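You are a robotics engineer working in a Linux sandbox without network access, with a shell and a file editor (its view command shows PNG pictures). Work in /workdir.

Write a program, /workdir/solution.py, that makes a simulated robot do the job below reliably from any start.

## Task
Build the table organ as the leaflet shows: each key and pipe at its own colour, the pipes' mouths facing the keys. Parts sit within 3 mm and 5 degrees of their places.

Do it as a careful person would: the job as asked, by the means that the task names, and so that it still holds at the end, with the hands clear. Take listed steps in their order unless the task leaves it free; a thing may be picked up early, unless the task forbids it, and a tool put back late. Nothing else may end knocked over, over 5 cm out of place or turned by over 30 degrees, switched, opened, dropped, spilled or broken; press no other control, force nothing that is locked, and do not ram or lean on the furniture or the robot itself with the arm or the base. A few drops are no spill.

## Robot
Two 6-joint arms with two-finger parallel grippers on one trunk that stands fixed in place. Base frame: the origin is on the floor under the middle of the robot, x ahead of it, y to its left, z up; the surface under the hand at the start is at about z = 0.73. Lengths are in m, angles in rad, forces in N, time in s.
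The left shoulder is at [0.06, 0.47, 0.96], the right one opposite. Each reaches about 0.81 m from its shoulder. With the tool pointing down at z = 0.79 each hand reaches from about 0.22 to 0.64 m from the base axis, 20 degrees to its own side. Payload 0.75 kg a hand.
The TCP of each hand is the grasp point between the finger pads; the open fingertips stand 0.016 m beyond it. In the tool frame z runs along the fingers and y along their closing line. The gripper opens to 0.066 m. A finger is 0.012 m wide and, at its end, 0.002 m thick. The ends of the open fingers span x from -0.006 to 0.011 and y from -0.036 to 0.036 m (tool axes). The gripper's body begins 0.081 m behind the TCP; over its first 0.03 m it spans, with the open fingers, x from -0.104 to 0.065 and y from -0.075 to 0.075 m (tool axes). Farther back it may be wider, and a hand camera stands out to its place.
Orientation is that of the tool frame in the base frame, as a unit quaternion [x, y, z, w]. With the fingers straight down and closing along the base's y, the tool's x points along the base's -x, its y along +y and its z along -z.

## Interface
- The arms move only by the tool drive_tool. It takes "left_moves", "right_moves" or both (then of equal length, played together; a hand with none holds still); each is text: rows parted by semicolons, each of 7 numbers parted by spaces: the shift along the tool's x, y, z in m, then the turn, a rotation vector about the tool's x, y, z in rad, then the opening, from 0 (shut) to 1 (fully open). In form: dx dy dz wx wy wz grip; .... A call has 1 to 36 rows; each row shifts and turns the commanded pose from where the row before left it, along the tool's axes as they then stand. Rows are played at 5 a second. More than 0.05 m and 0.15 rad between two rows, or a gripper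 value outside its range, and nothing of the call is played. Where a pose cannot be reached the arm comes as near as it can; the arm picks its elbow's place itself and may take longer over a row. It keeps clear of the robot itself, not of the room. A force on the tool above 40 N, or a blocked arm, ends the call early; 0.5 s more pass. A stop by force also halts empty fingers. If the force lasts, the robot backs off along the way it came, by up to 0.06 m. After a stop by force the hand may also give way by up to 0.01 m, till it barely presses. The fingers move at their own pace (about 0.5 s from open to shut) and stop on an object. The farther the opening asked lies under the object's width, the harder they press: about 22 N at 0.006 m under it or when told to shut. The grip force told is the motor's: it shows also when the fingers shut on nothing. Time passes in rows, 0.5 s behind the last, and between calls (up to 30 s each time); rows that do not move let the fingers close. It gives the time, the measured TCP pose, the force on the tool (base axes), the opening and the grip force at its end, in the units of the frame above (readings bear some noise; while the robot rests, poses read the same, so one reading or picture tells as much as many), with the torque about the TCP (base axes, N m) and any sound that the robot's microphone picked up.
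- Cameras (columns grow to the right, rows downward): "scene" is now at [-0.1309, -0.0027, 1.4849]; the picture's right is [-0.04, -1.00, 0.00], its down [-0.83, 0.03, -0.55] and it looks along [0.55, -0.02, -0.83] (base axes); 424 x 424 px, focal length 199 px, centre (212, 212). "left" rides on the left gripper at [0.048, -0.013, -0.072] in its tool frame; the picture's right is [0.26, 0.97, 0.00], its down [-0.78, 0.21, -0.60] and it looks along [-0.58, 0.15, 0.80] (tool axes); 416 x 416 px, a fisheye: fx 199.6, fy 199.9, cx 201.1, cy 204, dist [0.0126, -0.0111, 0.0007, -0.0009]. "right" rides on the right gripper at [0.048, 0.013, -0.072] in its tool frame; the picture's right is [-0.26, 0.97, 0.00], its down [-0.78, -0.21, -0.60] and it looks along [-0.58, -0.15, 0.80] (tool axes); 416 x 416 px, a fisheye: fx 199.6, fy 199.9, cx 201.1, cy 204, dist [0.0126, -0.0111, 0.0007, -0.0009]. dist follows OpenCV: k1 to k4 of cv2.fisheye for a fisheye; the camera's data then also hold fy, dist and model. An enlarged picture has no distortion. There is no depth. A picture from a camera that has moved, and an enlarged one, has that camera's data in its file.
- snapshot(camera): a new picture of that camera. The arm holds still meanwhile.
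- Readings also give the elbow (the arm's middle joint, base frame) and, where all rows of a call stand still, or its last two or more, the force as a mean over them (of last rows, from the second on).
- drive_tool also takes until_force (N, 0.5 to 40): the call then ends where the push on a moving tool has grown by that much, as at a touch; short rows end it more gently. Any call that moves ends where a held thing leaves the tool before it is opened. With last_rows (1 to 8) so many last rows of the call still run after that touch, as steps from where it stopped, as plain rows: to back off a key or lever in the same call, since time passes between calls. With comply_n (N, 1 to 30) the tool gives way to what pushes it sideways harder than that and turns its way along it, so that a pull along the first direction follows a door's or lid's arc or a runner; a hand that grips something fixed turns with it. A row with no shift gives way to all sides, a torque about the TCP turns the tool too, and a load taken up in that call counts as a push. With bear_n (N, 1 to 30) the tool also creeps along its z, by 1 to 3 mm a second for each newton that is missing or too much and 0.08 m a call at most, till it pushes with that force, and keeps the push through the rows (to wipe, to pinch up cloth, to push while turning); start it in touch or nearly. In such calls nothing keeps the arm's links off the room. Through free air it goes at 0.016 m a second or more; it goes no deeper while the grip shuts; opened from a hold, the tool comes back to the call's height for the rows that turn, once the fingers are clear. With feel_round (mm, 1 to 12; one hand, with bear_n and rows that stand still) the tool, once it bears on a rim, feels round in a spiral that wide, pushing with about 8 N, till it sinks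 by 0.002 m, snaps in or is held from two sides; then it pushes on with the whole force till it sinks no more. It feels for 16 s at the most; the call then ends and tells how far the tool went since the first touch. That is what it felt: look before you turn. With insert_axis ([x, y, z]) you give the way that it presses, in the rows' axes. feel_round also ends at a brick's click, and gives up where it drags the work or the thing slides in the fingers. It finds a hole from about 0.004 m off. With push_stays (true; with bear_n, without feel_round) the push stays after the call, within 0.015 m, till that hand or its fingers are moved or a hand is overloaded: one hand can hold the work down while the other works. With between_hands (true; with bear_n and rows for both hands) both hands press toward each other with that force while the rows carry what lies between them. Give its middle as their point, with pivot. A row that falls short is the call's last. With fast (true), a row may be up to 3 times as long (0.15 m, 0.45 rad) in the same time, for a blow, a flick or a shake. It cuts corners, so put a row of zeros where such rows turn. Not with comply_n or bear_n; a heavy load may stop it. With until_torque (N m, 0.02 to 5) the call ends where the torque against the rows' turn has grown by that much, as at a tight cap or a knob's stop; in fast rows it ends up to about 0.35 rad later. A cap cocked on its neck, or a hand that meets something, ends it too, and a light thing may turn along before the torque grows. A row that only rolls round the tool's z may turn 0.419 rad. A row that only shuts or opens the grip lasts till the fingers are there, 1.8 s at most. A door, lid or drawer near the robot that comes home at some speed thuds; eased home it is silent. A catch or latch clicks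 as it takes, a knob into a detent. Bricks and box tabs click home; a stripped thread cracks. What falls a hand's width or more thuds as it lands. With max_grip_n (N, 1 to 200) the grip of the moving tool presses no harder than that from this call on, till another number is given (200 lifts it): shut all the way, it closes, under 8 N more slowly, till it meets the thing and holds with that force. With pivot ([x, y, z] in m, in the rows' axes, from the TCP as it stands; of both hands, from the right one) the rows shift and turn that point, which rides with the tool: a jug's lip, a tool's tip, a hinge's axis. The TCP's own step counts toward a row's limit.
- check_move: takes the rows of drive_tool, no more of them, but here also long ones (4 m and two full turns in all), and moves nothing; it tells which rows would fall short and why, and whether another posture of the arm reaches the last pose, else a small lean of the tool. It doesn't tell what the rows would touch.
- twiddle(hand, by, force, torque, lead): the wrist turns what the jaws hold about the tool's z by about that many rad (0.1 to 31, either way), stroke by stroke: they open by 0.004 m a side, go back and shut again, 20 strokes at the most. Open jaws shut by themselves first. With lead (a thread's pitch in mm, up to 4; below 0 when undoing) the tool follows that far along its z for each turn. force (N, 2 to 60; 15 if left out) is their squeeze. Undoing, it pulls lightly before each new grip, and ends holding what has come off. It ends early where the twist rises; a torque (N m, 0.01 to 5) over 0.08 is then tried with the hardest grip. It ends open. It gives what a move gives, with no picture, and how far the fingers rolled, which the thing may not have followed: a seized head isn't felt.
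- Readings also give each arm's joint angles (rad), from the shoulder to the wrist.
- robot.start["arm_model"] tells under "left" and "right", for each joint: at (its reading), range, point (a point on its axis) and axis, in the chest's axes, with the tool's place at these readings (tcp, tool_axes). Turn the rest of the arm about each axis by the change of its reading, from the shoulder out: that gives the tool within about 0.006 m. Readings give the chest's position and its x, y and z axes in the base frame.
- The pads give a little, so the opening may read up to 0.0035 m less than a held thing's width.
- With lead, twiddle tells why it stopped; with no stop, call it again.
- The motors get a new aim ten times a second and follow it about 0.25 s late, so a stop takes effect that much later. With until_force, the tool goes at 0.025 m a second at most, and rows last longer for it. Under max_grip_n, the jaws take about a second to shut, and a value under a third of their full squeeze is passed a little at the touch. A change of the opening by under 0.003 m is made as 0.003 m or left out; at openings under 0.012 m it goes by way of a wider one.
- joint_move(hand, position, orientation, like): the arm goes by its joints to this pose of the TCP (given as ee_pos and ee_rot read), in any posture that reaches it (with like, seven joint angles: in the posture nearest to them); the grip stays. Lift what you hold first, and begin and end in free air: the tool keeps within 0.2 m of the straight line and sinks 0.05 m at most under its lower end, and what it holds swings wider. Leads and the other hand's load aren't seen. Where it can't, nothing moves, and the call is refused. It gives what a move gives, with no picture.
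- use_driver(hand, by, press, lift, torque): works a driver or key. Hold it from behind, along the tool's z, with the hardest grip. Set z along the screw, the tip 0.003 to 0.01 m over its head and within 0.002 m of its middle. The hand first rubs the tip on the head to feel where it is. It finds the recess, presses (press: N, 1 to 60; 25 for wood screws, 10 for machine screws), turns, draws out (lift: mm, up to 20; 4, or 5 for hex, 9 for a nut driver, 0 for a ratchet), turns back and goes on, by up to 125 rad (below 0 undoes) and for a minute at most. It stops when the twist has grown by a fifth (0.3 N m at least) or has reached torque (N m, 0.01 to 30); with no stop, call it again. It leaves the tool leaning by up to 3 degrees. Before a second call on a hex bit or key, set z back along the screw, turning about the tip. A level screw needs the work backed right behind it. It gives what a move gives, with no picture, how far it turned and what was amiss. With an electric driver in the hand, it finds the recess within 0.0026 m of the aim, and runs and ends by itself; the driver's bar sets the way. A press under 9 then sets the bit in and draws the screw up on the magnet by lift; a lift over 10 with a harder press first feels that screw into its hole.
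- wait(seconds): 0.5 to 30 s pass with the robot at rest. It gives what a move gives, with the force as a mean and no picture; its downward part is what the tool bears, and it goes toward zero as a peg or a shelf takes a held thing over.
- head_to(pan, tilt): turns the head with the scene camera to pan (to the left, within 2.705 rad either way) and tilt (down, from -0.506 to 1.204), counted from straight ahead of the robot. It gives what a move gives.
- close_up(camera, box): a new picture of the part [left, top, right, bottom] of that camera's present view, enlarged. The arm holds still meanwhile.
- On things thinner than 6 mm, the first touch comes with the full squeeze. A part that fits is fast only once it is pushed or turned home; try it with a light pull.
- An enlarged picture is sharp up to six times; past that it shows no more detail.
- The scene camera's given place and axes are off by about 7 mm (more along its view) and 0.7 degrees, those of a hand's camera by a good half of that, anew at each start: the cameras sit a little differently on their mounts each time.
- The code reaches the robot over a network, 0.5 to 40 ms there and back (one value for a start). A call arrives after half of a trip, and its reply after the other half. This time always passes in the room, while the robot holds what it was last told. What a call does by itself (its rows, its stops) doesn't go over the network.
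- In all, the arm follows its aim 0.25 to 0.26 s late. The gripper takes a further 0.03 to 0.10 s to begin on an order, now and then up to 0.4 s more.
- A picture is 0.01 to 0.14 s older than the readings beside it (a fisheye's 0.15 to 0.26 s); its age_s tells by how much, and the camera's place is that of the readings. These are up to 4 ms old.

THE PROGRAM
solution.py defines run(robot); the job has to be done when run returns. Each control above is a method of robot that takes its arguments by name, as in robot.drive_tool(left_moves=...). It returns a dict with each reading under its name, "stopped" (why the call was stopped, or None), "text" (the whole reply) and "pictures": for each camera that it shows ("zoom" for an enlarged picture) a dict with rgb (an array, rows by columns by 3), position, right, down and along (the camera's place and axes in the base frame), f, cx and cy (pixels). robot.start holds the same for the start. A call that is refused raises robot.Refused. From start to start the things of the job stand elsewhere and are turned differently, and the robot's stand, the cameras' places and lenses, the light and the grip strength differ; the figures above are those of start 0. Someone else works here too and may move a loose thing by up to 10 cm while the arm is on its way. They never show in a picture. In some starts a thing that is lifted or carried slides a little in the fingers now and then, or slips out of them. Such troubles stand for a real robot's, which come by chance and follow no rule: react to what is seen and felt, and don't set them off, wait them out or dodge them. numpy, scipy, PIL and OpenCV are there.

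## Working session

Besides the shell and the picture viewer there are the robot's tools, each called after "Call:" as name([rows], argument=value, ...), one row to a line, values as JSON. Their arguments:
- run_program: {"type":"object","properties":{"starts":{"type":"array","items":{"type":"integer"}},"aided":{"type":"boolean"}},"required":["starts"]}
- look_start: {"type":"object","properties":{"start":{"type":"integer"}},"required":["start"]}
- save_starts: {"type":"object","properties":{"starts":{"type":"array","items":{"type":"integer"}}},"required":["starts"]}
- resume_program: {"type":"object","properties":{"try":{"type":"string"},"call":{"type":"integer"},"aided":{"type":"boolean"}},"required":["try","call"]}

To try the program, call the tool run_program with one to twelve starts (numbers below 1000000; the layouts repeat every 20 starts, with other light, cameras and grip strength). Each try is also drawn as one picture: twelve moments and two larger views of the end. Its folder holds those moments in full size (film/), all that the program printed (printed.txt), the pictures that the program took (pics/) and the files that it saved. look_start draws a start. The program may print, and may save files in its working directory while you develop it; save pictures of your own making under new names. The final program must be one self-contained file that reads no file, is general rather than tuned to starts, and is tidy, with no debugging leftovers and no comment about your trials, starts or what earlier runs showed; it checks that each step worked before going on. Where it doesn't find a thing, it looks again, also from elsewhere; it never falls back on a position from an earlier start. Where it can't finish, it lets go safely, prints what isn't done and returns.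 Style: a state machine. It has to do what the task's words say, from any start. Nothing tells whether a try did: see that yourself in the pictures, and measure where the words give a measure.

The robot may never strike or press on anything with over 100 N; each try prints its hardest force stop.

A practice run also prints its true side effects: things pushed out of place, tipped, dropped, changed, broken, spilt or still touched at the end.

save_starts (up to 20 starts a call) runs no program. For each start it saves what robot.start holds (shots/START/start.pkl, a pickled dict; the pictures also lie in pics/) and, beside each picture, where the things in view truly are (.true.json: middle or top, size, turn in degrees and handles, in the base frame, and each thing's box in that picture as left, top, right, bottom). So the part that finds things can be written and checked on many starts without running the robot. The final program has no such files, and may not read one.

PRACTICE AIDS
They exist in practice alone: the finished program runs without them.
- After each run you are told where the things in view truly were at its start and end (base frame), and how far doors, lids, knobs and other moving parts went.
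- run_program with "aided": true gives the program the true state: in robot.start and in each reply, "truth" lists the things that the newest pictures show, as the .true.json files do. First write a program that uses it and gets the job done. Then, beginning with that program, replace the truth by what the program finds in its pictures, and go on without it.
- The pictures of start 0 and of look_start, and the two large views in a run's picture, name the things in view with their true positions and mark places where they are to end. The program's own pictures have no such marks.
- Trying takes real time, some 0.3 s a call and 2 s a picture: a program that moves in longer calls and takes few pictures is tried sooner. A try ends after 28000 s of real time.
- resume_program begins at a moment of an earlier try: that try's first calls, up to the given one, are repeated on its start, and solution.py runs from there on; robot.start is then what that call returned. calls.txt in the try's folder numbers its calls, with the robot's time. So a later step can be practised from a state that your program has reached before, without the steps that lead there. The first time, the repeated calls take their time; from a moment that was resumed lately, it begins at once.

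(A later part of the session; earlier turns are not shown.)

```bash
cd /workdir && ls parts tmp | head -80 && wc -l parts/*.py && cat build.sh && cat parts/60_planning.py
```

```text
parts:
00_head.py
10_geometry.py
15_build.py
20_parts.py
25_things.py
30_vision.py
40_arm.py
50_scene.py
60_planning.py
70_skills.py
80_job.py

tmp:
D.pkl
a.png
a.py
a.txt
allfits.pkl
b.png
b.txt
d1.py
d2.py
e1.py
f2.txt
fa.txt
fb.txt
fits7.pkl
hid.txt
k3.py
kin.pkl
m1.txt
m18.txt
m2.txt
ma.txt
mall1.txt
mall7.txt
mb.txt
mock_0_0.txt
mock_0_1.txt
mock_0_2.txt
mock_0_7.txt
mock_10_0.txt
mock_10_1.txt
mock_10_7.txt
mock_11_0.txt
mock_11_1.txt
mock_11_2.txt
mock_11_7.txt
mock_12_0.txt
mock_12_1.txt
mock_12_3.txt
mock_12_7.txt
mock_13_0.txt
mock_13_1.txt
mock_13_2.txt
mock_13_7.txt
mock_14_0.txt
mock_14_1.txt
mock_14_7.txt
mock_15_0.txt
mock_15_1.txt
mock_15_7.txt
mock_16_0.txt
mock_16_1.txt
mock_16_7.txt
mock_17_0.txt
mock_17_1.txt
mock_17_7.txt
mock_18_0.txt
mock_18_1.txt
mock_18_2.txt
mock_18_3.txt
mock_18_4.txt
mock_18_7.txt
mock_19_0.txt
mock_19_1.txt
mock_19_7.txt
mock_1_0.txt
mock_1_1.txt
    14 parts/00_head.py
   173 parts/10_geometry.py
   100 parts/15_build.py
   194 parts/20_parts.py
   210 parts/25_things.py
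   273 parts/30_vision.py
   214 parts/40_arm.py
   357 parts/50_scene.py
   449 parts/60_planning.py
   343 parts/70_skills.py
   226 parts/80_job.py
  2553 total
#!/bin/bash
# build.sh [extra files]
cd /workdir; python - "$@" <<'P'
import glob,sys
s='\n\n'.join(open(f).read().rstrip('\n')+'\n' for f in sorted(glob.glob('parts/*.py')))
for f in sys.argv[1:]: s+=open(f).read()
open('solution.py','w').write(s); compile(s,'solution.py','exec')
P
# ---------------------------------------------------------------- planning

STAND_OFFS = (0.05, 0.08)
HOVER = 0.022
PICK_GAPS = (0.016, 0.011, 0.007)
RELEASE_GAPS = (0.014, 0.009, 0.005)
SWAP_GAP = 0.014
SWAP_COST = 1.1
BODIES_APART = 0.15
DETOUR_COST = 3.0
NO_WAY = (np.inf, None, [])
KEEP_BONUS = 0.5
UPWARD_EXITS = [(0, 0, 0.05), (-0.04, 0, 0.17)]
SIDEWAYS_EXITS = [(0.08, 0, 0.03), (-0.08, 0, 0.03), (0, 0.08, 0.03), (0, -0.08, 0.03)]
LEAST_OUTREACH = 0.09
PARKING = (0.25, 0.62, 1.12)
BEARABLE, EASY = 2.2, 1.25
PULLS = np.arange(0.02, 0.25, 0.02)
PULL_SPARE = 0.03
WALL_GAP = 0.007
MOST_DROP = 0.008
CHEST_GYRATION = 0.15


def strain(q):
    """How awkward a posture is: a stretched elbow, a straight wrist, a joint near its limit."""
    tight = np.maximum(0, np.maximum(q - HIGHEST, LOWEST - q) + 0.2)
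    return 5 * max(0, 0.95 - q[2]) ** 2 + 12 * max(0, 0.55 - abs(q[4])) ** 2 + 8 * (tight ** 2).sum()


def posture_for(side, poses, slack=0.0):
    """The least strained joint angles for a row of nearby poses, with their strain; or None."""
    best = None
    rows = [postures(side, poses[0])]
    if not any(allowed(q, slack * RESERVE) for q in rows[0]):
        return None
    rows += [postures(side, T) for T in poses[1:]]
    for qs in zip(*rows):
        if all(allowed(q, slack * RESERVE) and abs(q[4]) > 0.25 - 0.1 * slack and np.abs(q - qs[0]).max() < 0.8 + slack / 2
               and outreach(q) > LEAST_OUTREACH for q in qs):
            cost = max(strain(q) for q in qs)
            if best is None or cost < best[0]:
                best = cost, qs
    return best


def backed(T, distance):
    return T @ shift(z=-distance)


class Hold:
    """An arm's grasp of a part that is at the pose T. Postures: at the part, backed off from it, and raised with it."""

    def __init__(self, arm, grasp, T, qs=(), gap=SWAP_GAP, stand_off=STAND_OFFS[0], cost=0.0):
        self.arm, self.grasp, self.T, self.qs = arm, grasp, T, qs
        self.gap, self.stand_off, self.cost = gap, stand_off, cost


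def holds(arms, grasps, T, obstacles, gaps, lift, slack=0.0):
    """The ways in which the arms can hold a part at T, come and go, and raise it by lift. slack is the share of the margins given up."""
    found, keep = [], 1 - slack
    for grasp in grasps:
        tool = T @ grasp.T
        able = [arm for arm in arms if any(allowed(q, slack * RESERVE) for q in postures(arm.side, tool))]
        fingers = finger_points(grasp.width + gaps[0])
        stand_off = able and next((d for d in STAND_OFFS if obstacles.clearance(apply(backed(tool, d), fingers), 0.01) > 0.007 * keep), 0)
        if not stand_off:
            continue
        leeways = [obstacles.clearance(apply(tool, finger_track(grasp.width + gap, stand_off)), min(gap / 2, 0.005)) for gap in gaps]
        widest = int(np.argmax(leeways))
        for arm in able if leeways[widest] > (0.4 - 2 * slack) * MM else ():
            best = posture_for(arm.side, [tool, backed(tool, stand_off), raised(tool, lift)], slack)
            room = best and min(arm_room(arm.side, q, HAND_POINTS, obstacles, 0.025) for q in best[1])
            if best and room > 0.006 * keep:
                tightness = (1 - room / 0.025) ** 2 + 2 * (1 - leeways[widest] / 0.005) ** 2 + 0.1 * widest + 10 * (stand_off - STAND_OFFS[0])
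                found.append(Hold(arm, grasp, T, best[1], gaps[widest], stand_off, best[0] + tightness + grasp.cost / 2))
    return sorted(found, key=lambda h: h.cost)


def careful(found, pipes):
    """Holds, the best first. A pipe that the fingers brush stays leaning, so it costs much to come near one."""
    for hold in found:
        fingers = np.vstack([finger_points(hold.grasp.width + gap) for gap in (0, hold.gap)])
        hold.cost += 16 * (1 - max(0, pipes.clearance(apply(hold.T @ hold.grasp.T, fingers), 0.0075)) / 0.0075) ** 2
    return sorted(found, key=lambda h: h.cost)


def room_between(given, taken):
    """The clearance of two hands on one part, also as each of them comes or goes."""
    relative = inv(given.T) @ taken.T
    closed = HAND_BODY.grown(0.012) + finger_boxes(given.width + SWAP_GAP)
    points = np.vstack([finger_points(taken.width + SWAP_GAP), HAND_POINTS])
    return min(closed.clearance(apply(T, points), 0.03) for T in (relative, backed(relative, 0.03), shift(z=0.03) @ relative))


def can_meet(given, taken):
    return np.linalg.norm(given.body - taken.body) > BODIES_APART and room_between(given, taken) > 0.014


def built(parts, chest_T):
    """The solids of parts in their places."""
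    return sum((part.shape.boxes.moved(chest_T @ part.homes[0]) for part in parts), Boxes())


def lift_for(part):
    return 0.055 if part.kind == "pipe" else 0.045


def trailed(T, handle, step):
    """The pose of the chest at T after a point of it has been drawn by step over the table."""
    for _ in range(8):
        lever = T[:3, :3] @ handle
        turn = np.cross(lever, step / 8)[2] / (lever @ lever + CHEST_GYRATION ** 2)
        T = shift(*step / 8) @ T @ flat(*handle, turn) @ shift(*-handle)
    return T


class Planner:
    """Chooses grasps, hand-overs and paths."""

    def __init__(self, scene):
        self.scene = scene
        self.rng = np.random.default_rng(1)
        self.lenses = {side: View(scene.robot.start["pictures"][side], scene.white[side]) for side in SIDES}

    def still(self, *but):
        return self.scene.obstacles(*self.scene.arms, *but)

    def pipes(self, *but):
        return sum((p.boxes() for p in self.scene.parts if p.kind == "pipe" and p not in but), Boxes())

    def picks(self, part, *but, T=None):
        T = part.T if T is None else T
        grasps = part.grasps + (part.spare if tilt_of(T) > 30 * DEG else [])
        return careful(holds(self.scene.arms, grasps, T, self.still(part, *but), PICK_GAPS, lift_for(part)), self.pipes(part, *but))

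    def touches(self, pipe):
        """The ways to hold a pipe where it stands, with no need to lift it."""
        return careful(holds(self.scene.arms, pipe.grasps, pipe.T, self.still(pipe), PICK_GAPS, 0.0, slack=0.5), self.pipes(pipe))

    def lying_in(self, room, *but):
        """The loose parts that reach into some boxes."""
        return [p for p in self.scene.loose()[1:-1] if p not in but and p.T is not None and room.clearance(apply(p.T, p.surface)) < 0.015]

    def places(self, part, arms, grasps, slack=0.0, more_pipes=Boxes()):
        obstacles = self.still(part) + more_pipes
        found = [hold for home in part.homes for hold in
                 holds(arms, grasps, self.scene.chest.T @ home, obstacles, RELEASE_GAPS, part.depth + HOVER, slack)]
        for hold in found:
            hold.cost += np.log1p((self.blur(part, hold) / MM) ** 2)
        return careful(found, self.pipes(part) + more_pipes)

    def first_pipe(self, pipes):
        """Which of some pipes to set in first: the first of the order that is easiest as a whole."""
        scene = self.scene

        @cache
        def effort(pipe, before):
            near = scene.by_distance(pipe.T[:3, 3])[0]
            places = self.places(pipe, scene.arms, pipe.square, more_pipes=built(before, scene.chest.T))
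            neighbours = sum(apart(p.homes[0], pipe.homes[0])[0] < 0.04 for p in scene.parts if p in before or p.seat is not None)
            return min((hold.cost + SWAP_COST * (hold.arm is not near) for hold in places), default=100) + 1.5 * (neighbours > 1)

        return min(permutations(pipes), key=lambda order: sum(effort(p, frozenset(order[:k])) ** 2 for k, p in enumerate(order)))[0]

    def blur(self, part, hold):
        """How badly the hand's camera can tell where the held part's feet are on the chest."""
        side, chest = hold.arm.side, self.scene.chest
        tool = inv(CAMERA_MOUNTS[side])
        held = tool @ inv(hold.grasp.T)
        base = held @ inv(raised(hold.T, part.depth)) @ chest.T
        fingers = finger_boxes(hold.grasp.width).moved(tool)
        cov = 0
        for shape, T, prior, cover in ((part.shape, held, carried(IN_HAND, inv(hold.grasp.T)), fingers),
                                       (self.scene.shape_of(chest), base, carried(HAND_ERROR, base), fingers + part.shape.boxes.moved(held))):
            line = Outline(self.lenses[side], shape, T, cover, spacing=9.0)
            J = edge_jacobian(self.lenses[side], line, T) * np.sqrt(line.weight * (line.inner != line.outer))[:, None]
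            cov += carried(np.linalg.inv(J.T @ J + np.linalg.inv(prior)), inv(T) @ held)
        return max(np.sqrt(np.trace(carried(cov, shift(*foot))[:2, :2])) for foot in part.feet)

    def swap(self, part, giver, given, taker, taken):
        """Where two arms can hold a part at once with these grasps: the giver's and the taker's Hold, or None."""
        if not can_meet(given, taken):
            return None
        middle = (given.T[:3, 3] + taken.T[:3, 3]) / 2
        inward = [np.array([0.3, 0.8 * SIDES[arm.side], -0.5]) for arm in (giver, taker)]
        facing = Rotation.align_vectors(inward + [X], [given.T[:3, 2], taken.T[:3, 2], given.T[:3, 0]], (1, 1, 0.01))[0]
        obstacles, found = self.still(part), []
        for _ in range(60):
            R = (Rotation.from_rotvec(self.rng.normal(0, (0.3, 0.7, 0.3))) * facing).as_matrix()
            T = pose(R, self.rng.uniform((0.32, -0.12, 0.93), (0.45, 0.12, 1.12)) - R @ middle)
            both = [posture_for(arm.side, [T @ g.T, backed(T @ g.T, 0.06)]) for arm, g in ((giver, given), (taker, taken))]
            if None not in both:
                found.append((both[0][0] + both[1][0] + 3 * (apply(T, middle)[2] - 0.93), T, both[0][1], both[1][1]))
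        for cost, T, mine, theirs in sorted(found, key=lambda f: f[0])[:12]:
            limbs = arm_boxes(giver.side, mine[0], given.width).only(slice(-2, None)) + HAND_BODY.grown(-0.005).moved(T @ given.T)
            if (obstacles.clearance(apply(T, part.surface)) > 0.035
                    and all(arm_room(giver.side, q, HAND_POINTS, obstacles, 0.04) > 0.035 for q in mine)
                    and all(arm_room(taker.side, q, HAND_POINTS, obstacles + limbs, 0.04) > 0.035 for q in theirs)):
                cost += 1 - room_between(given, taken) / 0.03 + taken.cost / 2
                return Hold(giver, given, T, mine, cost=cost / 2), Hold(taker, taken, T, theirs)
        return None

    def swap_toward(self, part, starts, ends):
        """The cheapest way from a start to an end on the other arm: its cost, the start and the hand-over; or None."""
        pairs = [(a.cost + b.cost, a, b) for a in starts for b in ends if a.arm is not b.arm]
        best = None
        for cost, a, b in sorted(pairs, key=lambda pair: pair[0]):
            if best and cost + SWAP_COST > best[0] - 0.5:
                break
            meeting = self.swap(part, a.arm, a.grasp, b.arm, b.grasp)
            if meeting and (best is None or cost + SWAP_COST + meeting[0].cost < best[0]):
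                best = cost + SWAP_COST + meeting[0].cost, a, meeting
        return best

    def round_trip(self, part, start, ends):
        """Like swap_toward, by way of the other hand, for the ends on the same arm as the start."""
        arm, helper = start.arm, self.scene.other(start.arm)
        ends, grasps = [end for end in ends if end.arm is arm][:12], part.square + (part.spare if part.kind == "pipe" else [])
        vias = [Hold(helper, grasp, part.T, cost=grasp.cost / 4) for grasp in grasps if not grasp.leans and can_meet(start.grasp, grasp)]
        for _ in range(4):
            back = self.swap_toward(part, vias, ends)
            if not back:
                break
            meeting = self.swap(part, arm, start.grasp, helper, back[1].grasp)
            if meeting:
                return start.cost + back[0] + meeting[0].cost + SWAP_COST, start, meeting
            vias.remove(back[1])
        return None

    def cheapest(self, part, starts, ends, best):
        """The cost, the start and the first hand-over of a way to one of the ends that beats the best one so far; else that one."""
        if ends and best[0] > starts[0].cost + ends[0].cost + SWAP_COST:
            best = min(best, self.swap_toward(part, starts, ends) or NO_WAY, key=lambda way: way[0])
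        if ends and best[0] > starts[0].cost + ends[0].cost + 2 * SWAP_COST + 1:
            best = min(best, self.round_trip(part, starts[0], ends) or NO_WAY, key=lambda way: way[0])
        return best

    def best_start(self, part, picks, places):
        """The square pick from which a part gets to one of the places most easily, or None."""
        square = [pick for pick in picks if not pick.grasp.leans]
        direct = [(a.cost + b.cost, a, [b]) for a in square for b in places if a.arm is b.arm and a.grasp is b.grasp]
        return self.cheapest(part, square, places, min(direct + [NO_WAY], key=lambda way: way[0]))[1] if square else None

    def first_hold(self, part, picks):
        """How to pick a part up. If no good grasp leads to its place, it is taken as it comes, to be laid down anew."""
        places = self.places(part, self.scene.arms, part.square)
        if not places:
            raise Trouble(f"no hand can reach the place of the {part.name}")
        easiest = next((pick for pick in picks if not pick.grasp.leans), None)
        if not easiest or easiest.cost > picks[0].cost + 2 * SWAP_COST:
            return picks[0]
        start = self.best_start(part, picks, places)
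        return start if start and start.cost < easiest.cost + DETOUR_COST else easiest

    def next_holds(self, arm):
        """For a held part: its Hold at its place, or the two Holds of a hand-over (perhaps the first of two), or none."""
        part = arm.part
        now = Hold(arm, Grasp(arm.grasp, arm.width, arm.planned.cost), part.T)
        direct = [(hold.cost - KEEP_BONUS, now, [hold]) for hold in self.places(part, [arm], [now.grasp], slack=0.5)]
        best = (direct + [NO_WAY])[0]
        return (best if best[0] < SWAP_COST else self.cheapest(part, [now], self.places(part, self.scene.arms, part.square), best))[2]

    def free_spots(self, arm, part, grasp, keep_clear):
        """Holds that set a part down between level fingers, as near to a way of resting and to the table as the grasp allows."""
        obstacles, fingers = self.still(part) + keep_clear, apply(grasp.T, finger_points(grasp.width + PICK_GAPS[0]))
        others, eye = obstacles.only(slice(1, None)), inv(self.scene.head.T)
        cover, line = self.scene.solids(part, *self.scene.arms).moved(eye), part.squared(grasp.T)[:3, 1]
        ways = [(part.falls, lean) for lean in (0, 25, 50)] if part.kind == "pipe" else [(part.rests, 0), (part.falls, 0)]
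        for rests, lean in ways:
            found = []
            for _ in range(8000):
                if len(found) == 40:
                    break
                yaw, spin = self.rng.uniform(-np.pi, np.pi, 2)
                R = Rz(yaw) @ Rx(lean * DEG) @ Rz(spin) @ rests[self.rng.integers(len(rests))].T[:3, :3]
                low, high = part.extent(pose(R))
                lowest = np.clip((fingers @ R[2]).min() - 0.002, low[2] - MOST_DROP, low[2])
                T = pose(R, (*self.rng.uniform(*self.scene.table - (low[:2], high[:2])), TABLE - lowest))
                points = apply(T, part.surface)
                if abs(R[2] @ line) < 0.3 and others.clearance(points) > 0.015 and cover.hide(apply(eye, points)).mean() < 0.1:
                    found += holds([arm], [grasp], T, obstacles, PICK_GAPS[:1], lift_for(part))
            if found:
                return sorted(found, key=lambda h: h.cost + apart(h.T, part.T)[0] - 30 * others.clearance(apply(h.T, part.surface)))
        return []

    def resting_place(self, arm, keep_clear):
        """A Hold that sets the held part down, if possible where it leaves room for others and can be taken on; or None."""
        part = arm.part
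        spots = self.free_spots(arm, part, Grasp(arm.grasp, arm.width), keep_clear)
        if not spots:
            return None
        for other in self.lying_in(keep_clear):
            wanted = [apply(spot.T, other.surface) for pick in self.picks(other, part)[:2]
                      for spot in self.free_spots(pick.arm, other, pick.grasp.square, keep_clear)]
            left = [sum(part.shape.boxes.moved(spot.T).clearance(points) > 0.02 for points in wanted) for spot in spots]
            spots = [spot for spot, count in zip(spots, left) if count >= max(left) / 2]
        places = self.places(part, self.scene.arms, part.square)
        hopeful = (spot for spot in spots[:20] if places and self.best_start(part, self.picks(part, T=spot.T), places))
        return next(hopeful, spots[0])

    def aside_hold(self, part, keep_clear):
        """How to pick a part up so that it can be set down elsewhere."""
        picks = self.picks(part)
        options = [(pick.cost + spot.cost + 10 * tilt_of(spot.T), pick)
                   for arm in self.scene.arms for pick in [p for p in picks if p.arm is arm][:3]
                   for spot in self.free_spots(arm, part, pick.grasp.square, keep_clear)[:1]]
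        if not options:
            raise Trouble(f"the {part.name} can't be moved out of the way")
        return min(options, key=lambda option: option[0])[1]

    def within_reach(self, chest_T, effort):
        """Whether, with the chest at chest_T, no part still to come costs more than effort. Worked out by taking the organ apart."""
        scene, rest = self.scene, list(self.scene.parts)
        fixed = self.still(scene.chest, *rest) + scene.chest.shape.boxes.moved(chest_T)

        def easy(part):
            others = [p for p in rest if p is not part]
            around = fixed + built(others, chest_T) + self.pipes(*rest)
            pipes = built([p for p in others if p.kind == "pipe"], chest_T)
            return any(hold.cost < effort for home in part.homes for grasp in part.square for hold in
                       careful(holds(scene.arms, [grasp], chest_T @ home, around, RELEASE_GAPS, part.depth + HOVER), pipes))

        while rest:
            last = next((p for p in rest[::-1] if p.step == rest[-1].step and (p.seat is not None or easy(p))), None)
            if not last:
                return False
            rest.remove(last)
        return True

    def wall_holds(self, arms, grasps, T):
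        sunk = self.scene.chest.shape.boxes.moved(raised(T, -0.012))
        return holds(arms, grasps, T, self.still(*self.scene.loose()[:-1]) + sunk, (WALL_GAP,), 0.0)

    def pulls(self, distance, starts):
        """The best ways to draw the chest nearer by a distance and a little more: the cost, both Holds and its pose at that distance."""
        chest, options = self.scene.chest, []
        fixed, rim = self.still(chest, *self.scene.parts), chest.surface[np.abs(chest.surface[:, 2] + 0.02) < 0.015]
        for start, swing in product(starts, (0, -20, 20)):
            handle, line = apply(start.grasp.T, FINGERTIP), Rz(swing * DEG) @ -X
            goal = trailed(chest.T, handle, (distance + PULL_SPARE) * line)
            points = apply(goal, rim)
            if points[:, 0].min() > DECK_SHADOW and fixed.clearance(points) > 0.012:
                options += [(start.cost + end.cost + abs(swing) / 40, start, end, trailed(chest.T, handle, distance * line))
                            for end in self.wall_holds([start.arm], [start.grasp], goal) if np.abs(end.qs[0] - start.qs[0]).max() < 1.3]
        return sorted(options, key=lambda option: option[0])[:12]

    def pull(self):
        """The chest's Holds at both ends of a pull, or None if none is needed.

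        It is the shortest pull that makes all places bearable, else the one that brings them nearest.
        If they are bearable already, it is a short pull that makes them easy.
        """
        chest, nearest = self.scene.chest, []
        if self.within_reach(chest.T, EASY):
            return None
        bearable, starts = self.within_reach(chest.T, BEARABLE), self.wall_holds(self.scene.arms, wall_grasps(), chest.T)
        for distance in PULLS[:3] if bearable else PULLS:
            for cost, start, end, T in self.pulls(distance, starts):
                if self.within_reach(T, EASY if bearable else BEARABLE):
                    return start, end
                nearest.append((apply(T, chest.surface)[:, 0].max() + 0.02 * cost + 0.1 * distance, start, end))
        return min(nearest, key=lambda way: way[0])[1:] if nearest and not bearable else None

    def route(self, arm, goal, widening=0.12):
        """Joint angles by which an arm and its load get to goal with a berth that widens away from both ends."""
        obstacles, points, start = self.scene.obstacles(arm, arm.part), arm.points(), arm.q
        ends = [(q, arm_room(arm.side, q, points, obstacles, 0.04)) for q in (start, goal)]
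        least_outreach = min(LEAST_OUTREACH, outreach(start)) - 0.01
        lever = np.linalg.norm(points + HAND * Z, axis=1).max()
        sweep = np.array([0.4 + lever, 0.4 + lever, FOREARM + lever, lever, lever, np.linalg.norm(points[:, :2], axis=1).max()])

        def length(path):
            return (np.abs(np.diff(path, axis=0)) @ sweep).sum()

        def spare(q):
            needed = min(0.03, *(min(room, 0.6 * room) + widening * length([q, end]) - 1e-4 for end, room in ends))
            return min(arm_room(arm.side, q, points, obstacles, 0.055) - needed, outreach(q) - least_outreach)

        def free(a, b):
            if any(spare(a + t * (b - a)) < 0 for t in (1, 0.5, 0.25, 0.75)):
                return False
            t = 0.0
            while t < 1 and (room := spare(a + t * (b - a))) >= 0:
                t += (room + 0.008) / (length([a, b]) + 1e-6)
            return t >= 1

        def exits(q):
            T, chest = tool_at(arm.side, q), self.scene.chest.T
            steps = UPWARD_EXITS + [Rz(0 if chest is None else yaw_of(chest)) @ step for step in SIDEWAYS_EXITS]
            poses = [backed(T, 0.07), raised(backed(T, 0.05), 0.08)] + [shift(*step) @ T for step in steps]
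            vias = [v for P in poses for v in postures(arm.side, P) if allowed(v, RESERVE / 2) and np.abs(v - q).max() < 1.2]
            return [[]] + [[v] for v in vias if abs(v[4]) > STRAIGHT_WRIST and free(q, v)]

        if ends[1][1] < -0.004:
            raise Trouble(f"something is where the {arm.side} arm is to go")
        if free(start, goal):
            return [goal]
        outs, ins = [[start] + e for e in exits(start)], [e + [goal] for e in exits(goal)]
        for a, b in sorted(((a, b) for a in outs for b in ins), key=lambda p: length(p[0] + p[1])):
            if free(a[-1], b[0]):
                return a[1:] + b
        for attempt in range(150):
            via = start + self.rng.uniform(0.1, 0.9, 6) * (goal - start) + self.rng.normal(0, 0.15 + attempt / 200, 6)
            via = partway(start, np.clip(via - (0, 0.3, 0, 0, 0, 0), LOWEST + (0, 0, 0.5, 0, 0, 0), HIGHEST), 1)
            a = next((a for a in outs[::-1] if free(a[-1], via)), None)
            b = a and next((b for b in ins[::-1] if free(via, b[0])), None)
            if b:
                return a[1:] + [via] + b
        if widening > 0.01:
            return self.route(arm, goal, widening / 4)
        raise Trouble(f"the {arm.side} arm finds no free way")

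    def viewpoint(self, arm, target, tilt, distance, roll=0, swing=0):
        """A free posture from which a hand's camera sees a point beside the fingers, or None."""
        heading = np.arctan2(*(target - shoulder_of(arm.side))[1::-1]) + swing * DEG
        obstacles = self.scene.obstacles(arm)
        for more_tilt, farther in ((0, 0), (12, 0), (0, 0.05), (12, 0.05), (24, 0.05), (12, 0.11), (24, 0.11), (36, 0.11)):
            R = Rz(heading) @ Ry(-(tilt + more_tilt) * DEG) @ DOWN @ Rz(roll * DEG)
            eye = target - (distance + farther) * R @ (-0.3, 0, 0.95)
            best = posture_for(arm.side, [pose(R, eye - R @ arm.mount[:3, 3])])
            if best and arm_room(arm.side, best[1][0], arm.points(), obstacles, 0.05) > 0.045:
                return best[1][0]
        return None

    def lookout(self, part):
        """The arm and the posture from which a hand's camera best faces a part's front, wherever that may be; or None."""
        solids, options = self.scene.solids(part, *self.scene.arms), []
        for arm, tilt, swing in product(self.scene.arms, (-55, 10, 35, 55), (0, -45, 45, -90, 90)):
            q = self.viewpoint(arm, apply(part.T, part.surface.mean(0)), tilt, 0.2, swing=swing)
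            if q is not None:
                eye = inv(tool_at(arm.side, q) @ arm.mount)
                facing = max(part.front.facing(eye @ T, solids.moved(eye)).mean() for T in part.likely_poses())
                options.append((min(facing, 0.7) - 0.1 * strain(q), arm, q))
        return max(options, key=lambda option: option[0])[1:] if options else None

    def calibration_postures(self, arm):
        """Postures from which a hand's camera sees much of the chest, each unlike the ones before it."""
        chest, view, found = self.scene.chest, copy(self.lenses[arm.side]), []
        for x, tilt, roll, swing in product((-0.09, 0, 0.09), (10, 35), (0, 75, 150, -80), (-30, 0, 30)):
            q = self.viewpoint(arm, apply(chest.T, x * X), tilt, 0.19, roll, swing)
            if q is not None:
                view.T = tool_at(arm.side, q) @ arm.mount
                found.append((q, self.scene.showing(view, chest) * np.exp(-2 * strain(q))))
        chosen = []
        while found and len(chosen) < 8:
            novelty = [min((np.linalg.norm((q - c) * (2, 2, 2, 1, 1.5, 0.35)) for c in chosen), default=1) for q, _ in found]
            chosen.append(found.pop(np.argmax(np.multiply(novelty, [worth for _, worth in found])))[0])
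        return chosen
```

```bash
cd /workdir && cat parts/70_skills.py
```

```text
# ---------------------------------------------------------------- skills

CALIBRATION_VIEWS = 4
ALIGNED = {"key": 0.8 * MM, "bridge": 0.6 * MM, "pipe": 0.9 * MM}
MOST_STEPS = 10
EMPTY_GRIP = 0.006
PAD_GIVE = 0.001
CAUGHT = {"key": 0.004, "bridge": 0.004, "pipe": 0.009}
FEELS = {"key": 0, "bridge": 2, "pipe": 0}
SEATED = {"key": spread((0.6, 0.6, 0.3), (0.2, 0.3, 1.2)), "bridge": spread((0.5, 0.5, 0.3), (0.2, 0.05, 0.15)),
          "pipe": spread(0.4, (0.7, 0.7, 4))}
STUCK = {"key": spread((3, 3, 6), (8, 3, 6)), "bridge": spread((3, 3, 6), (0.2, 1.5, 1)), "pipe": spread((2, 2, 12), (2, 2, 15))}
MOST_OFF, MOST_TURNED = 2 * MM, 3 * DEG
CLEAR_VIEW = 60


def in_place(part, D):
    """Whether a part at D in the chest's frame is in its place. D is None for a part that wasn't seen."""
    if D is None:
        return False
    home, points = part.home_near(D), np.vstack([part.feet, part.surface.mean(0)])
    return np.linalg.norm(apply(D, points) - apply(home, points), axis=1).max() < MOST_OFF and apart(home, D)[1] < MOST_TURNED


def leaning(part, D):
    """Whether a part at D in the chest's frame is a pipe that stands in its holes, if not quite as it should."""
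    distance, angle = apart(part.homes[0], D)
    return part.kind == "pipe" and distance < CAUGHT["pipe"] and angle < 8 * DEG


class Worker:
    """What the robot can do, each step checked by its cameras and readings."""

    def __init__(self, robot):
        self.robot = robot
        self.scene = Scene(robot)
        self.planner = Planner(self.scene)
        self.trying = None

    def shun(self):
        """Makes the grasp that was being tried less attractive, so that in time another one is chosen."""
        if self.trying:
            self.trying.cost += 2.5
        self.trying = None

    def travel(self, arm, goal):
        arm.follow(self.planner.route(arm, goal))

    def park(self, arm):
        goal = posture_for(arm.side, [pose(DOWN, np.array(PARKING) * (1, -SIDES[arm.side], 1))])[1][0]
        if np.abs(arm.q - goal).max() > 0.15:
            self.travel(arm, goal)

    def calibrate(self):
        """Finds the hand cameras' mounts, the joints' offsets and the head camera's error from views of the chest."""
        scene, chest, sights = self.scene, self.scene.chest, []
        _, before = scene.sight_chest()
        for arm in scene.arms:
            pictures = [self.robot.start["pictures"][arm.side]]
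            for q in self.planner.calibration_postures(arm):
                if sum(sight[0] is arm for sight in sights) == CALIBRATION_VIEWS:
                    break
                self.travel(arm, q)
                view = scene.hand_view(arm)
                view.cov = spread(9, 2.8)
                pictures.append(view.picture)
                fit = scene.measure(view, chest, ON_TABLE, least=0.65)
                if fit:
                    sights.append((arm, arm.read, inv(view.T) @ fit.T, fit.cov))
                    scene.fit_offsets(sights)
            scene.fit_mount(arm, pictures)
            self.park(arm)
        view, fit = scene.sight_chest()
        if apart(before.T, fit.T)[0] > 0.004 or any(sum(s[0] is arm for s in sights) < 2 for arm in scene.arms):
            raise Trouble("the chest has moved or wasn't seen well enough")
        scene.fit_offsets(sights, (view.read, inv(view.T) @ fit.T, fit.cov))

    def look_at(self, target, tilt, distance, swings=(0, -45, 45, -90, 90)):
        """A picture of a point from a hand's camera, or None if neither gets there."""
        for swing, arm in product(swings, self.scene.by_distance(target)):
            q = self.planner.viewpoint(arm, target, tilt, distance, swing=swing)
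            if q is not None:
                self.park(self.scene.other(arm))
                self.travel(arm, q)
                return self.scene.hand_view(arm)
        return None

    def look_around(self):
        """Searches with the hands' cameras for what the head's hasn't found: the stand from several sides, then the table."""
        scene = self.scene
        looks = [(np.array([x, y, TABLE]), 15, 0.25) for y in (-0.4, -0.13, 0.13, 0.4) for x in (0.33, 0.56)]
        if scene.stand.T is not None and any(p.T is None and p.kind == "pipe" for p in scene.parts):
            looks = [(apply(scene.stand.T, 0.12 * Z), 30, 0.22, [swing]) for swing in (0, -50, 50)] + looks
        for look in looks:
            view = scene.missing() and self.look_at(*look)
            if view:
                scene.search(view)

    def close_on(self, hold, part, cov, least=0.5):
        """From the stand-off, steers the fingers round a thing by sight and grips it. Gives the tool's pose on it."""
        arm, scene, grasp = hold.arm, self.scene, hold.grasp.T
        way = None
        for distance in (0.016, 0.0, 0.0, 0.0):
            view = scene.hand_view(arm)
            grasp = inv(scene.identify(view, part, cov)) @ grasp
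            fit = scene.measure(view, part, cov, least=least)
            if not fit:
                raise Gone(f"the {part.name} isn't where it was")
            scene.put(part, fit.T)
            goal = part.T @ grasp
            off = inv(arm.T) @ goal
            if way is not None and np.abs(apply(off, FINGERTIP) - FINGERTIP).max() < 1.6 * MM:
                break
            if np.abs(off[:2, 3]).max() > 0.03 or apart(arm.T, goal)[1] > 15 * DEG:
                raise Trouble(f"the {part.name} has moved")
            way = arm.way_between(backed(goal, distance), goal) if way is None else way
            part.handled = True
            arm.approach(backed(goal, distance), goal[:3, 2], way)
        tool = arm.T
        arm.grip(0)
        if part.unsure:
            scene.reconsider(part, part.width_support(grasp[:3, 1], arm.width + PAD_GIVE))
        if not -4 * MM < arm.width - hold.grasp.width < 3.5 * MM:
            arm.grip(hold.grasp.width + hold.gap)
            raise Trouble(f"the fingers missed the {part.name}")
        return inv(part.T) @ tool

    def take(self, hold, part, cov, least=0.5):
        hold.arm.grasp = self.close_on(hold, part, cov, least)
        hold.arm.part, hold.arm.planned = part, hold.grasp
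        part.not_at.clear()

    def check_hold(self, arm, view=None):
        """Measures how the part sits in the hand."""
        scene, part, view = self.scene, arm.part, view or self.scene.hand_view(arm)
        if arm.width < EMPTY_GRIP:
            raise Trouble(f"the {part.name} has left the hand")
        arm.grasp = between(arm.grasp, part.squared(arm.grasp), 0.5 if arm.planned.leans else 1)
        part.T, best = arm.T @ inv(arm.grasp), None
        scene.identify(view, part, carried(IN_HAND, inv(arm.grasp)), in_hand=True)
        for cov in (IN_HAND, SLIPPED):
            fit = scene.measure(view, part, carried(cov, inv(arm.grasp)), least=0.36, in_hand=True, fewest=12)
            best = fit if fit and (not best or fit.score > 1.15 * best.score) else best
            if best and best.share > 0.85:
                break
        if not best:
            raise Trouble(f"the {part.name} isn't in the hand as it should be")
        part.T, arm.grasp = best.T, inv(best.T) @ arm.T
        return best

    def reach_for(self, hold):
        arm, self.trying = hold.arm, hold.grasp
        self.park(self.scene.other(arm))
        self.travel(arm, hold.qs[1])
        arm.grip(hold.grasp.width + hold.gap)

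    def pick(self, hold, part):
        arm = hold.arm
        self.reach_for(hold)
        try:
            self.take(hold, part, upright(ON_TABLE, part.T))
        except Gone:
            self.scene.rule_out(self.scene.hand_view(arm), part)
            raise
        arm.glide(raised(arm.T, lift_for(part)), pace=0.007)
        if part.long:
            self.check_ends(arm)
        self.check_hold(arm)

    def check_ends(self, arm):
        """Where along its length a long part is held. Only the head's camera sees both its ends."""
        part = arm.part
        view = self.scene.head_view(apply(part.T, 1.6 * part.feet))
        fit = self.scene.measure(view, part, HAND_ERROR)
        along = (inv(part.T) @ fit.T)[0, 3] if fit else 0
        if abs(along) > 0.012:
            arm.grasp = shift(-along) @ arm.grasp

    def let_go(self, hold):
        arm = hold.arm
        arm.part = None
        arm.grip(arm.width + hold.gap)
        arm.glide(backed(arm.T, hold.stand_off), pace=0.01)

    def pull_chest(self, start, end):
        """Slides the chest over the table."""
        arm, chest = start.arm, self.scene.chest
        self.reach_for(start)
        grasp = self.close_on(start, chest, ON_TABLE)
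        arm.glide(end.T @ inv(start.T) @ arm.T, pace=0.004)
        self.scene.put(chest, levelled(arm.T @ inv(grasp), TABLE + CHEST_HEIGHT * MM))
        self.let_go(end)

    def hand_over(self, giving, taking):
        giver, taker, part, self.trying = giving.arm, taking.arm, giving.arm.part, taking.grasp
        self.travel(giver, giving.qs[0])
        self.check_hold(giver)
        if apart(part.T, giving.T)[1] > 45 * DEG:
            raise Trouble(f"the {part.name} is held the wrong way round")
        taker.grip(taking.grasp.width + taking.gap)
        self.travel(taker, taker.solve(backed(part.T @ taking.grasp.T, taking.stand_off), taking.qs[1]))
        self.take(taking, part, spread(3, 2))
        self.let_go(giving)
        self.check_hold(taker)
        self.park(giver)

    def sight_over_chest(self, arm):
        """The held part's pose in the chest's frame, from the hand's camera and the head's."""
        scene, part, chest = self.scene, arm.part, self.scene.chest
        above, far = scene.sight_chest(apply(part.T, part.surface))
        scene.put(chest, levelled(far.T, TABLE + CHEST_HEIGHT * MM))
        scene.identify(above, part, HAND_ERROR)
        view = scene.hand_view(arm)
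        held, near = self.check_hold(arm, view), scene.measure(view, chest, JUST_SEEN)
        D = inv(near.T if near else chest.T) @ held.T
        cov = held.cov + FIT_FLOOR + (carried(near.cov, D) if near else carried(HAND_ERROR, inv(view.T) @ held.T))
        unseen = np.linalg.inv(held.info + np.linalg.inv(carried(SLIPPED, inv(arm.grasp))))
        second = scene.measure(above, part, 2 * cov + unseen + spread(0.7, 0.2), far.T @ D, in_hand=True)
        if second and second.surprise < 30:
            info = widened(second.info, carried(far.cov, D) + FIT_FLOOR)
            xi = np.linalg.solve(np.linalg.inv(cov) + info, info @ to_twist(inv(far.T @ D) @ second.T))
            D, part.T = D @ from_twist(xi), part.T @ from_twist(held.cov @ np.linalg.solve(cov, xi))
            arm.grasp = inv(part.T) @ arm.T
        return D

    def place(self, hold):
        """Lines the held part up over its place, sets it in and lets go."""
        arm, part, chest, self.trying = hold.arm, hold.arm.part, self.scene.chest, hold.arm.planned
        home = inv(chest.T) @ hold.T

        def tool_for(D, height):
            return part.T @ inv(D) @ raised(home, height) @ arm.grasp

        self.park(self.scene.other(arm))
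        self.travel(arm, hold.qs[2])
        way = arm.way_between(raised(hold.T @ arm.grasp, part.depth + 0.005), hold.T @ arm.grasp)
        for step in range(MOST_STEPS):
            D = self.sight_over_chest(arm)
            if apart(home, D)[1] > 25 * DEG:
                raise Trouble(f"the {part.name} is held the wrong way round")
            miss = apply(D, part.feet) - apply(home, part.feet)
            aligned = np.abs(miss[:, :2]).max() < ALIGNED[part.kind] * (1 + step / MOST_STEPS)
            if step and aligned and miss[:, 2].max() < part.depth + 0.008:
                break
            arm.approach(tool_for(D, part.depth + (0.005 if step else 0.009)), -Z, way)
        else:
            raise Trouble(f"the {part.name} can't be lined up")
        arm.glide(tool_for(D, -0.002), pace=0.003, way=way)
        for feels_left in range(FEELS[part.kind], -1, -1):
            D = self.sight_over_chest(arm)
            if (apply(D, part.feet) - apply(home, part.feet))[:, 2].max() < CAUGHT[part.kind]:
                break
            if not feels_left:
                raise Trouble(f"the {part.name} doesn't go in")
            arm.feel_in()
        self.let_go(hold)
        part.T = chest.T @ D

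    def straighten(self, hold, pipe):
        """Grips a pipe that leans in its holes, sets it upright and lets go."""
        arm = hold.arm
        self.reach_for(hold)
        self.take(hold, pipe, ON_TABLE, least=0.33)
        for moves_left in range(3, -1, -1):
            D = self.sight_over_chest(arm)
            if not leaning(pipe, D):
                raise Trouble(f"the {pipe.name} has to be set in anew")
            if not moves_left or in_place(pipe, D) and tilt_of(D) < 0.5 * DEG:
                break
            arm.glide(pipe.T @ inv(D) @ raised(pipe.homes[0], -0.001) @ arm.grasp, pace=0.002)
        self.let_go(hold)
        pipe.T = self.scene.chest.T @ D

    def set_down(self, arm, keep_clear):
        """Puts the held part on a free spot of the table."""
        part = arm.part
        self.park(self.scene.other(arm))
        hold = self.planner.resting_place(arm, keep_clear)
        if not hold:
            self.let_down(arm)
            raise Trouble(f"there is no free spot for the {part.name}")
        self.travel(arm, hold.qs[2])
        arm.step(hold.qs[2])
        arm.glide(raised(hold.T, -0.002) @ arm.grasp, pace=0.005)
        self.let_go(hold)
        part.T = hold.T

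    def let_down(self, arm):
        """Lowers the held part onto whatever is under it and lets go."""
        obstacles, points, drop = self.scene.obstacles(arm, arm.part), arm.points(), 0.0
        while obstacles.clearance(apply(raised(arm.T, -drop), points)) > 0.003 and arm.nearby(raised(arm.T, -drop - 0.003), arm.q):
            drop += 0.003
        arm.glide(raised(arm.T, -drop), pace=0.005)
        arm.part = None
        self.withdraw(arm)

    def withdraw(self, arm):
        """Takes a hand clear of whatever it is near: straight up with a load, else straight back."""
        if self.scene.obstacles(arm, arm.part).clearance(apply(arm.T, arm.points())) > 0.025:
            return
        if not arm.part:
            arm.grip(max(arm.opening, arm.width + RELEASE_GAPS[-1]))
        goals = [raised(arm.T, share * (arm.part.depth + 0.012)) if arm.part else backed(arm.T, share * 0.04) for share in (1, 0.6, 0.3)]
        for goal in [goal for goal in goals if arm.nearby(goal, arm.q)][:1]:
            arm.glide(goal, pace=0.005)

    def near_view(self, part):
        """A picture of a part's front from a hand's camera."""
        for arm in self.scene.arms:
            self.park(arm)
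        lookout = self.planner.lookout(part)
        if not lookout:
            raise Trouble(f"no hand's camera gets to the {part.name}")
        self.travel(*lookout)
        return self.scene.hand_view(lookout[0])

    def examine(self, part):
        """Looks at an unsure part from near by, for as long as that leaves fewer ways in which it may lie."""
        ways = np.inf
        while part.unsure and len(part.likely_poses()) < ways:
            ways = len(part.likely_poses())
            self.scene.identify(self.near_view(part), part, upright(ON_TABLE, part.T))

    def find_on_chest(self, view, part):
        """How clearly a view shows a part in its place or stuck near it, and its pose in the chest's frame or None."""
        scene = self.scene
        base = scene.measure(view, scene.chest, ON_TABLE)
        if not base:
            return 0, None
        scene.identify(view, part, ON_TABLE)
        home = part.home_near(inv(scene.chest.T) @ part.T)
        if apart(scene.chest.T @ home, part.T)[1] > 45 * DEG:
            return np.inf, inv(scene.chest.T) @ part.T
        seated, stuck = (scene.measure(view, part, cov[part.kind] + carried(base.cov, home), base.T @ home, 0.6, in_hand=True)
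                         for cov in (SEATED, STUCK))
        fit = seated if seated and (not stuck or stuck.score < 1.25 * seated.score) else stuck
        return (fit.score, inv(base.T) @ fit.T) if fit else (0, None)

    def confirm(self, part, clarity, D):
        """A part's pose on the chest as the head's camera found it or, where that leaves doubt, as a clearer view does."""
        if part.unsure or clarity < CLEAR_VIEW and not in_place(part, D):
            clarity, D = max((clarity, D), self.find_on_chest(self.near_view(part), part), key=lambda sighting: sighting[0])
        return D
```

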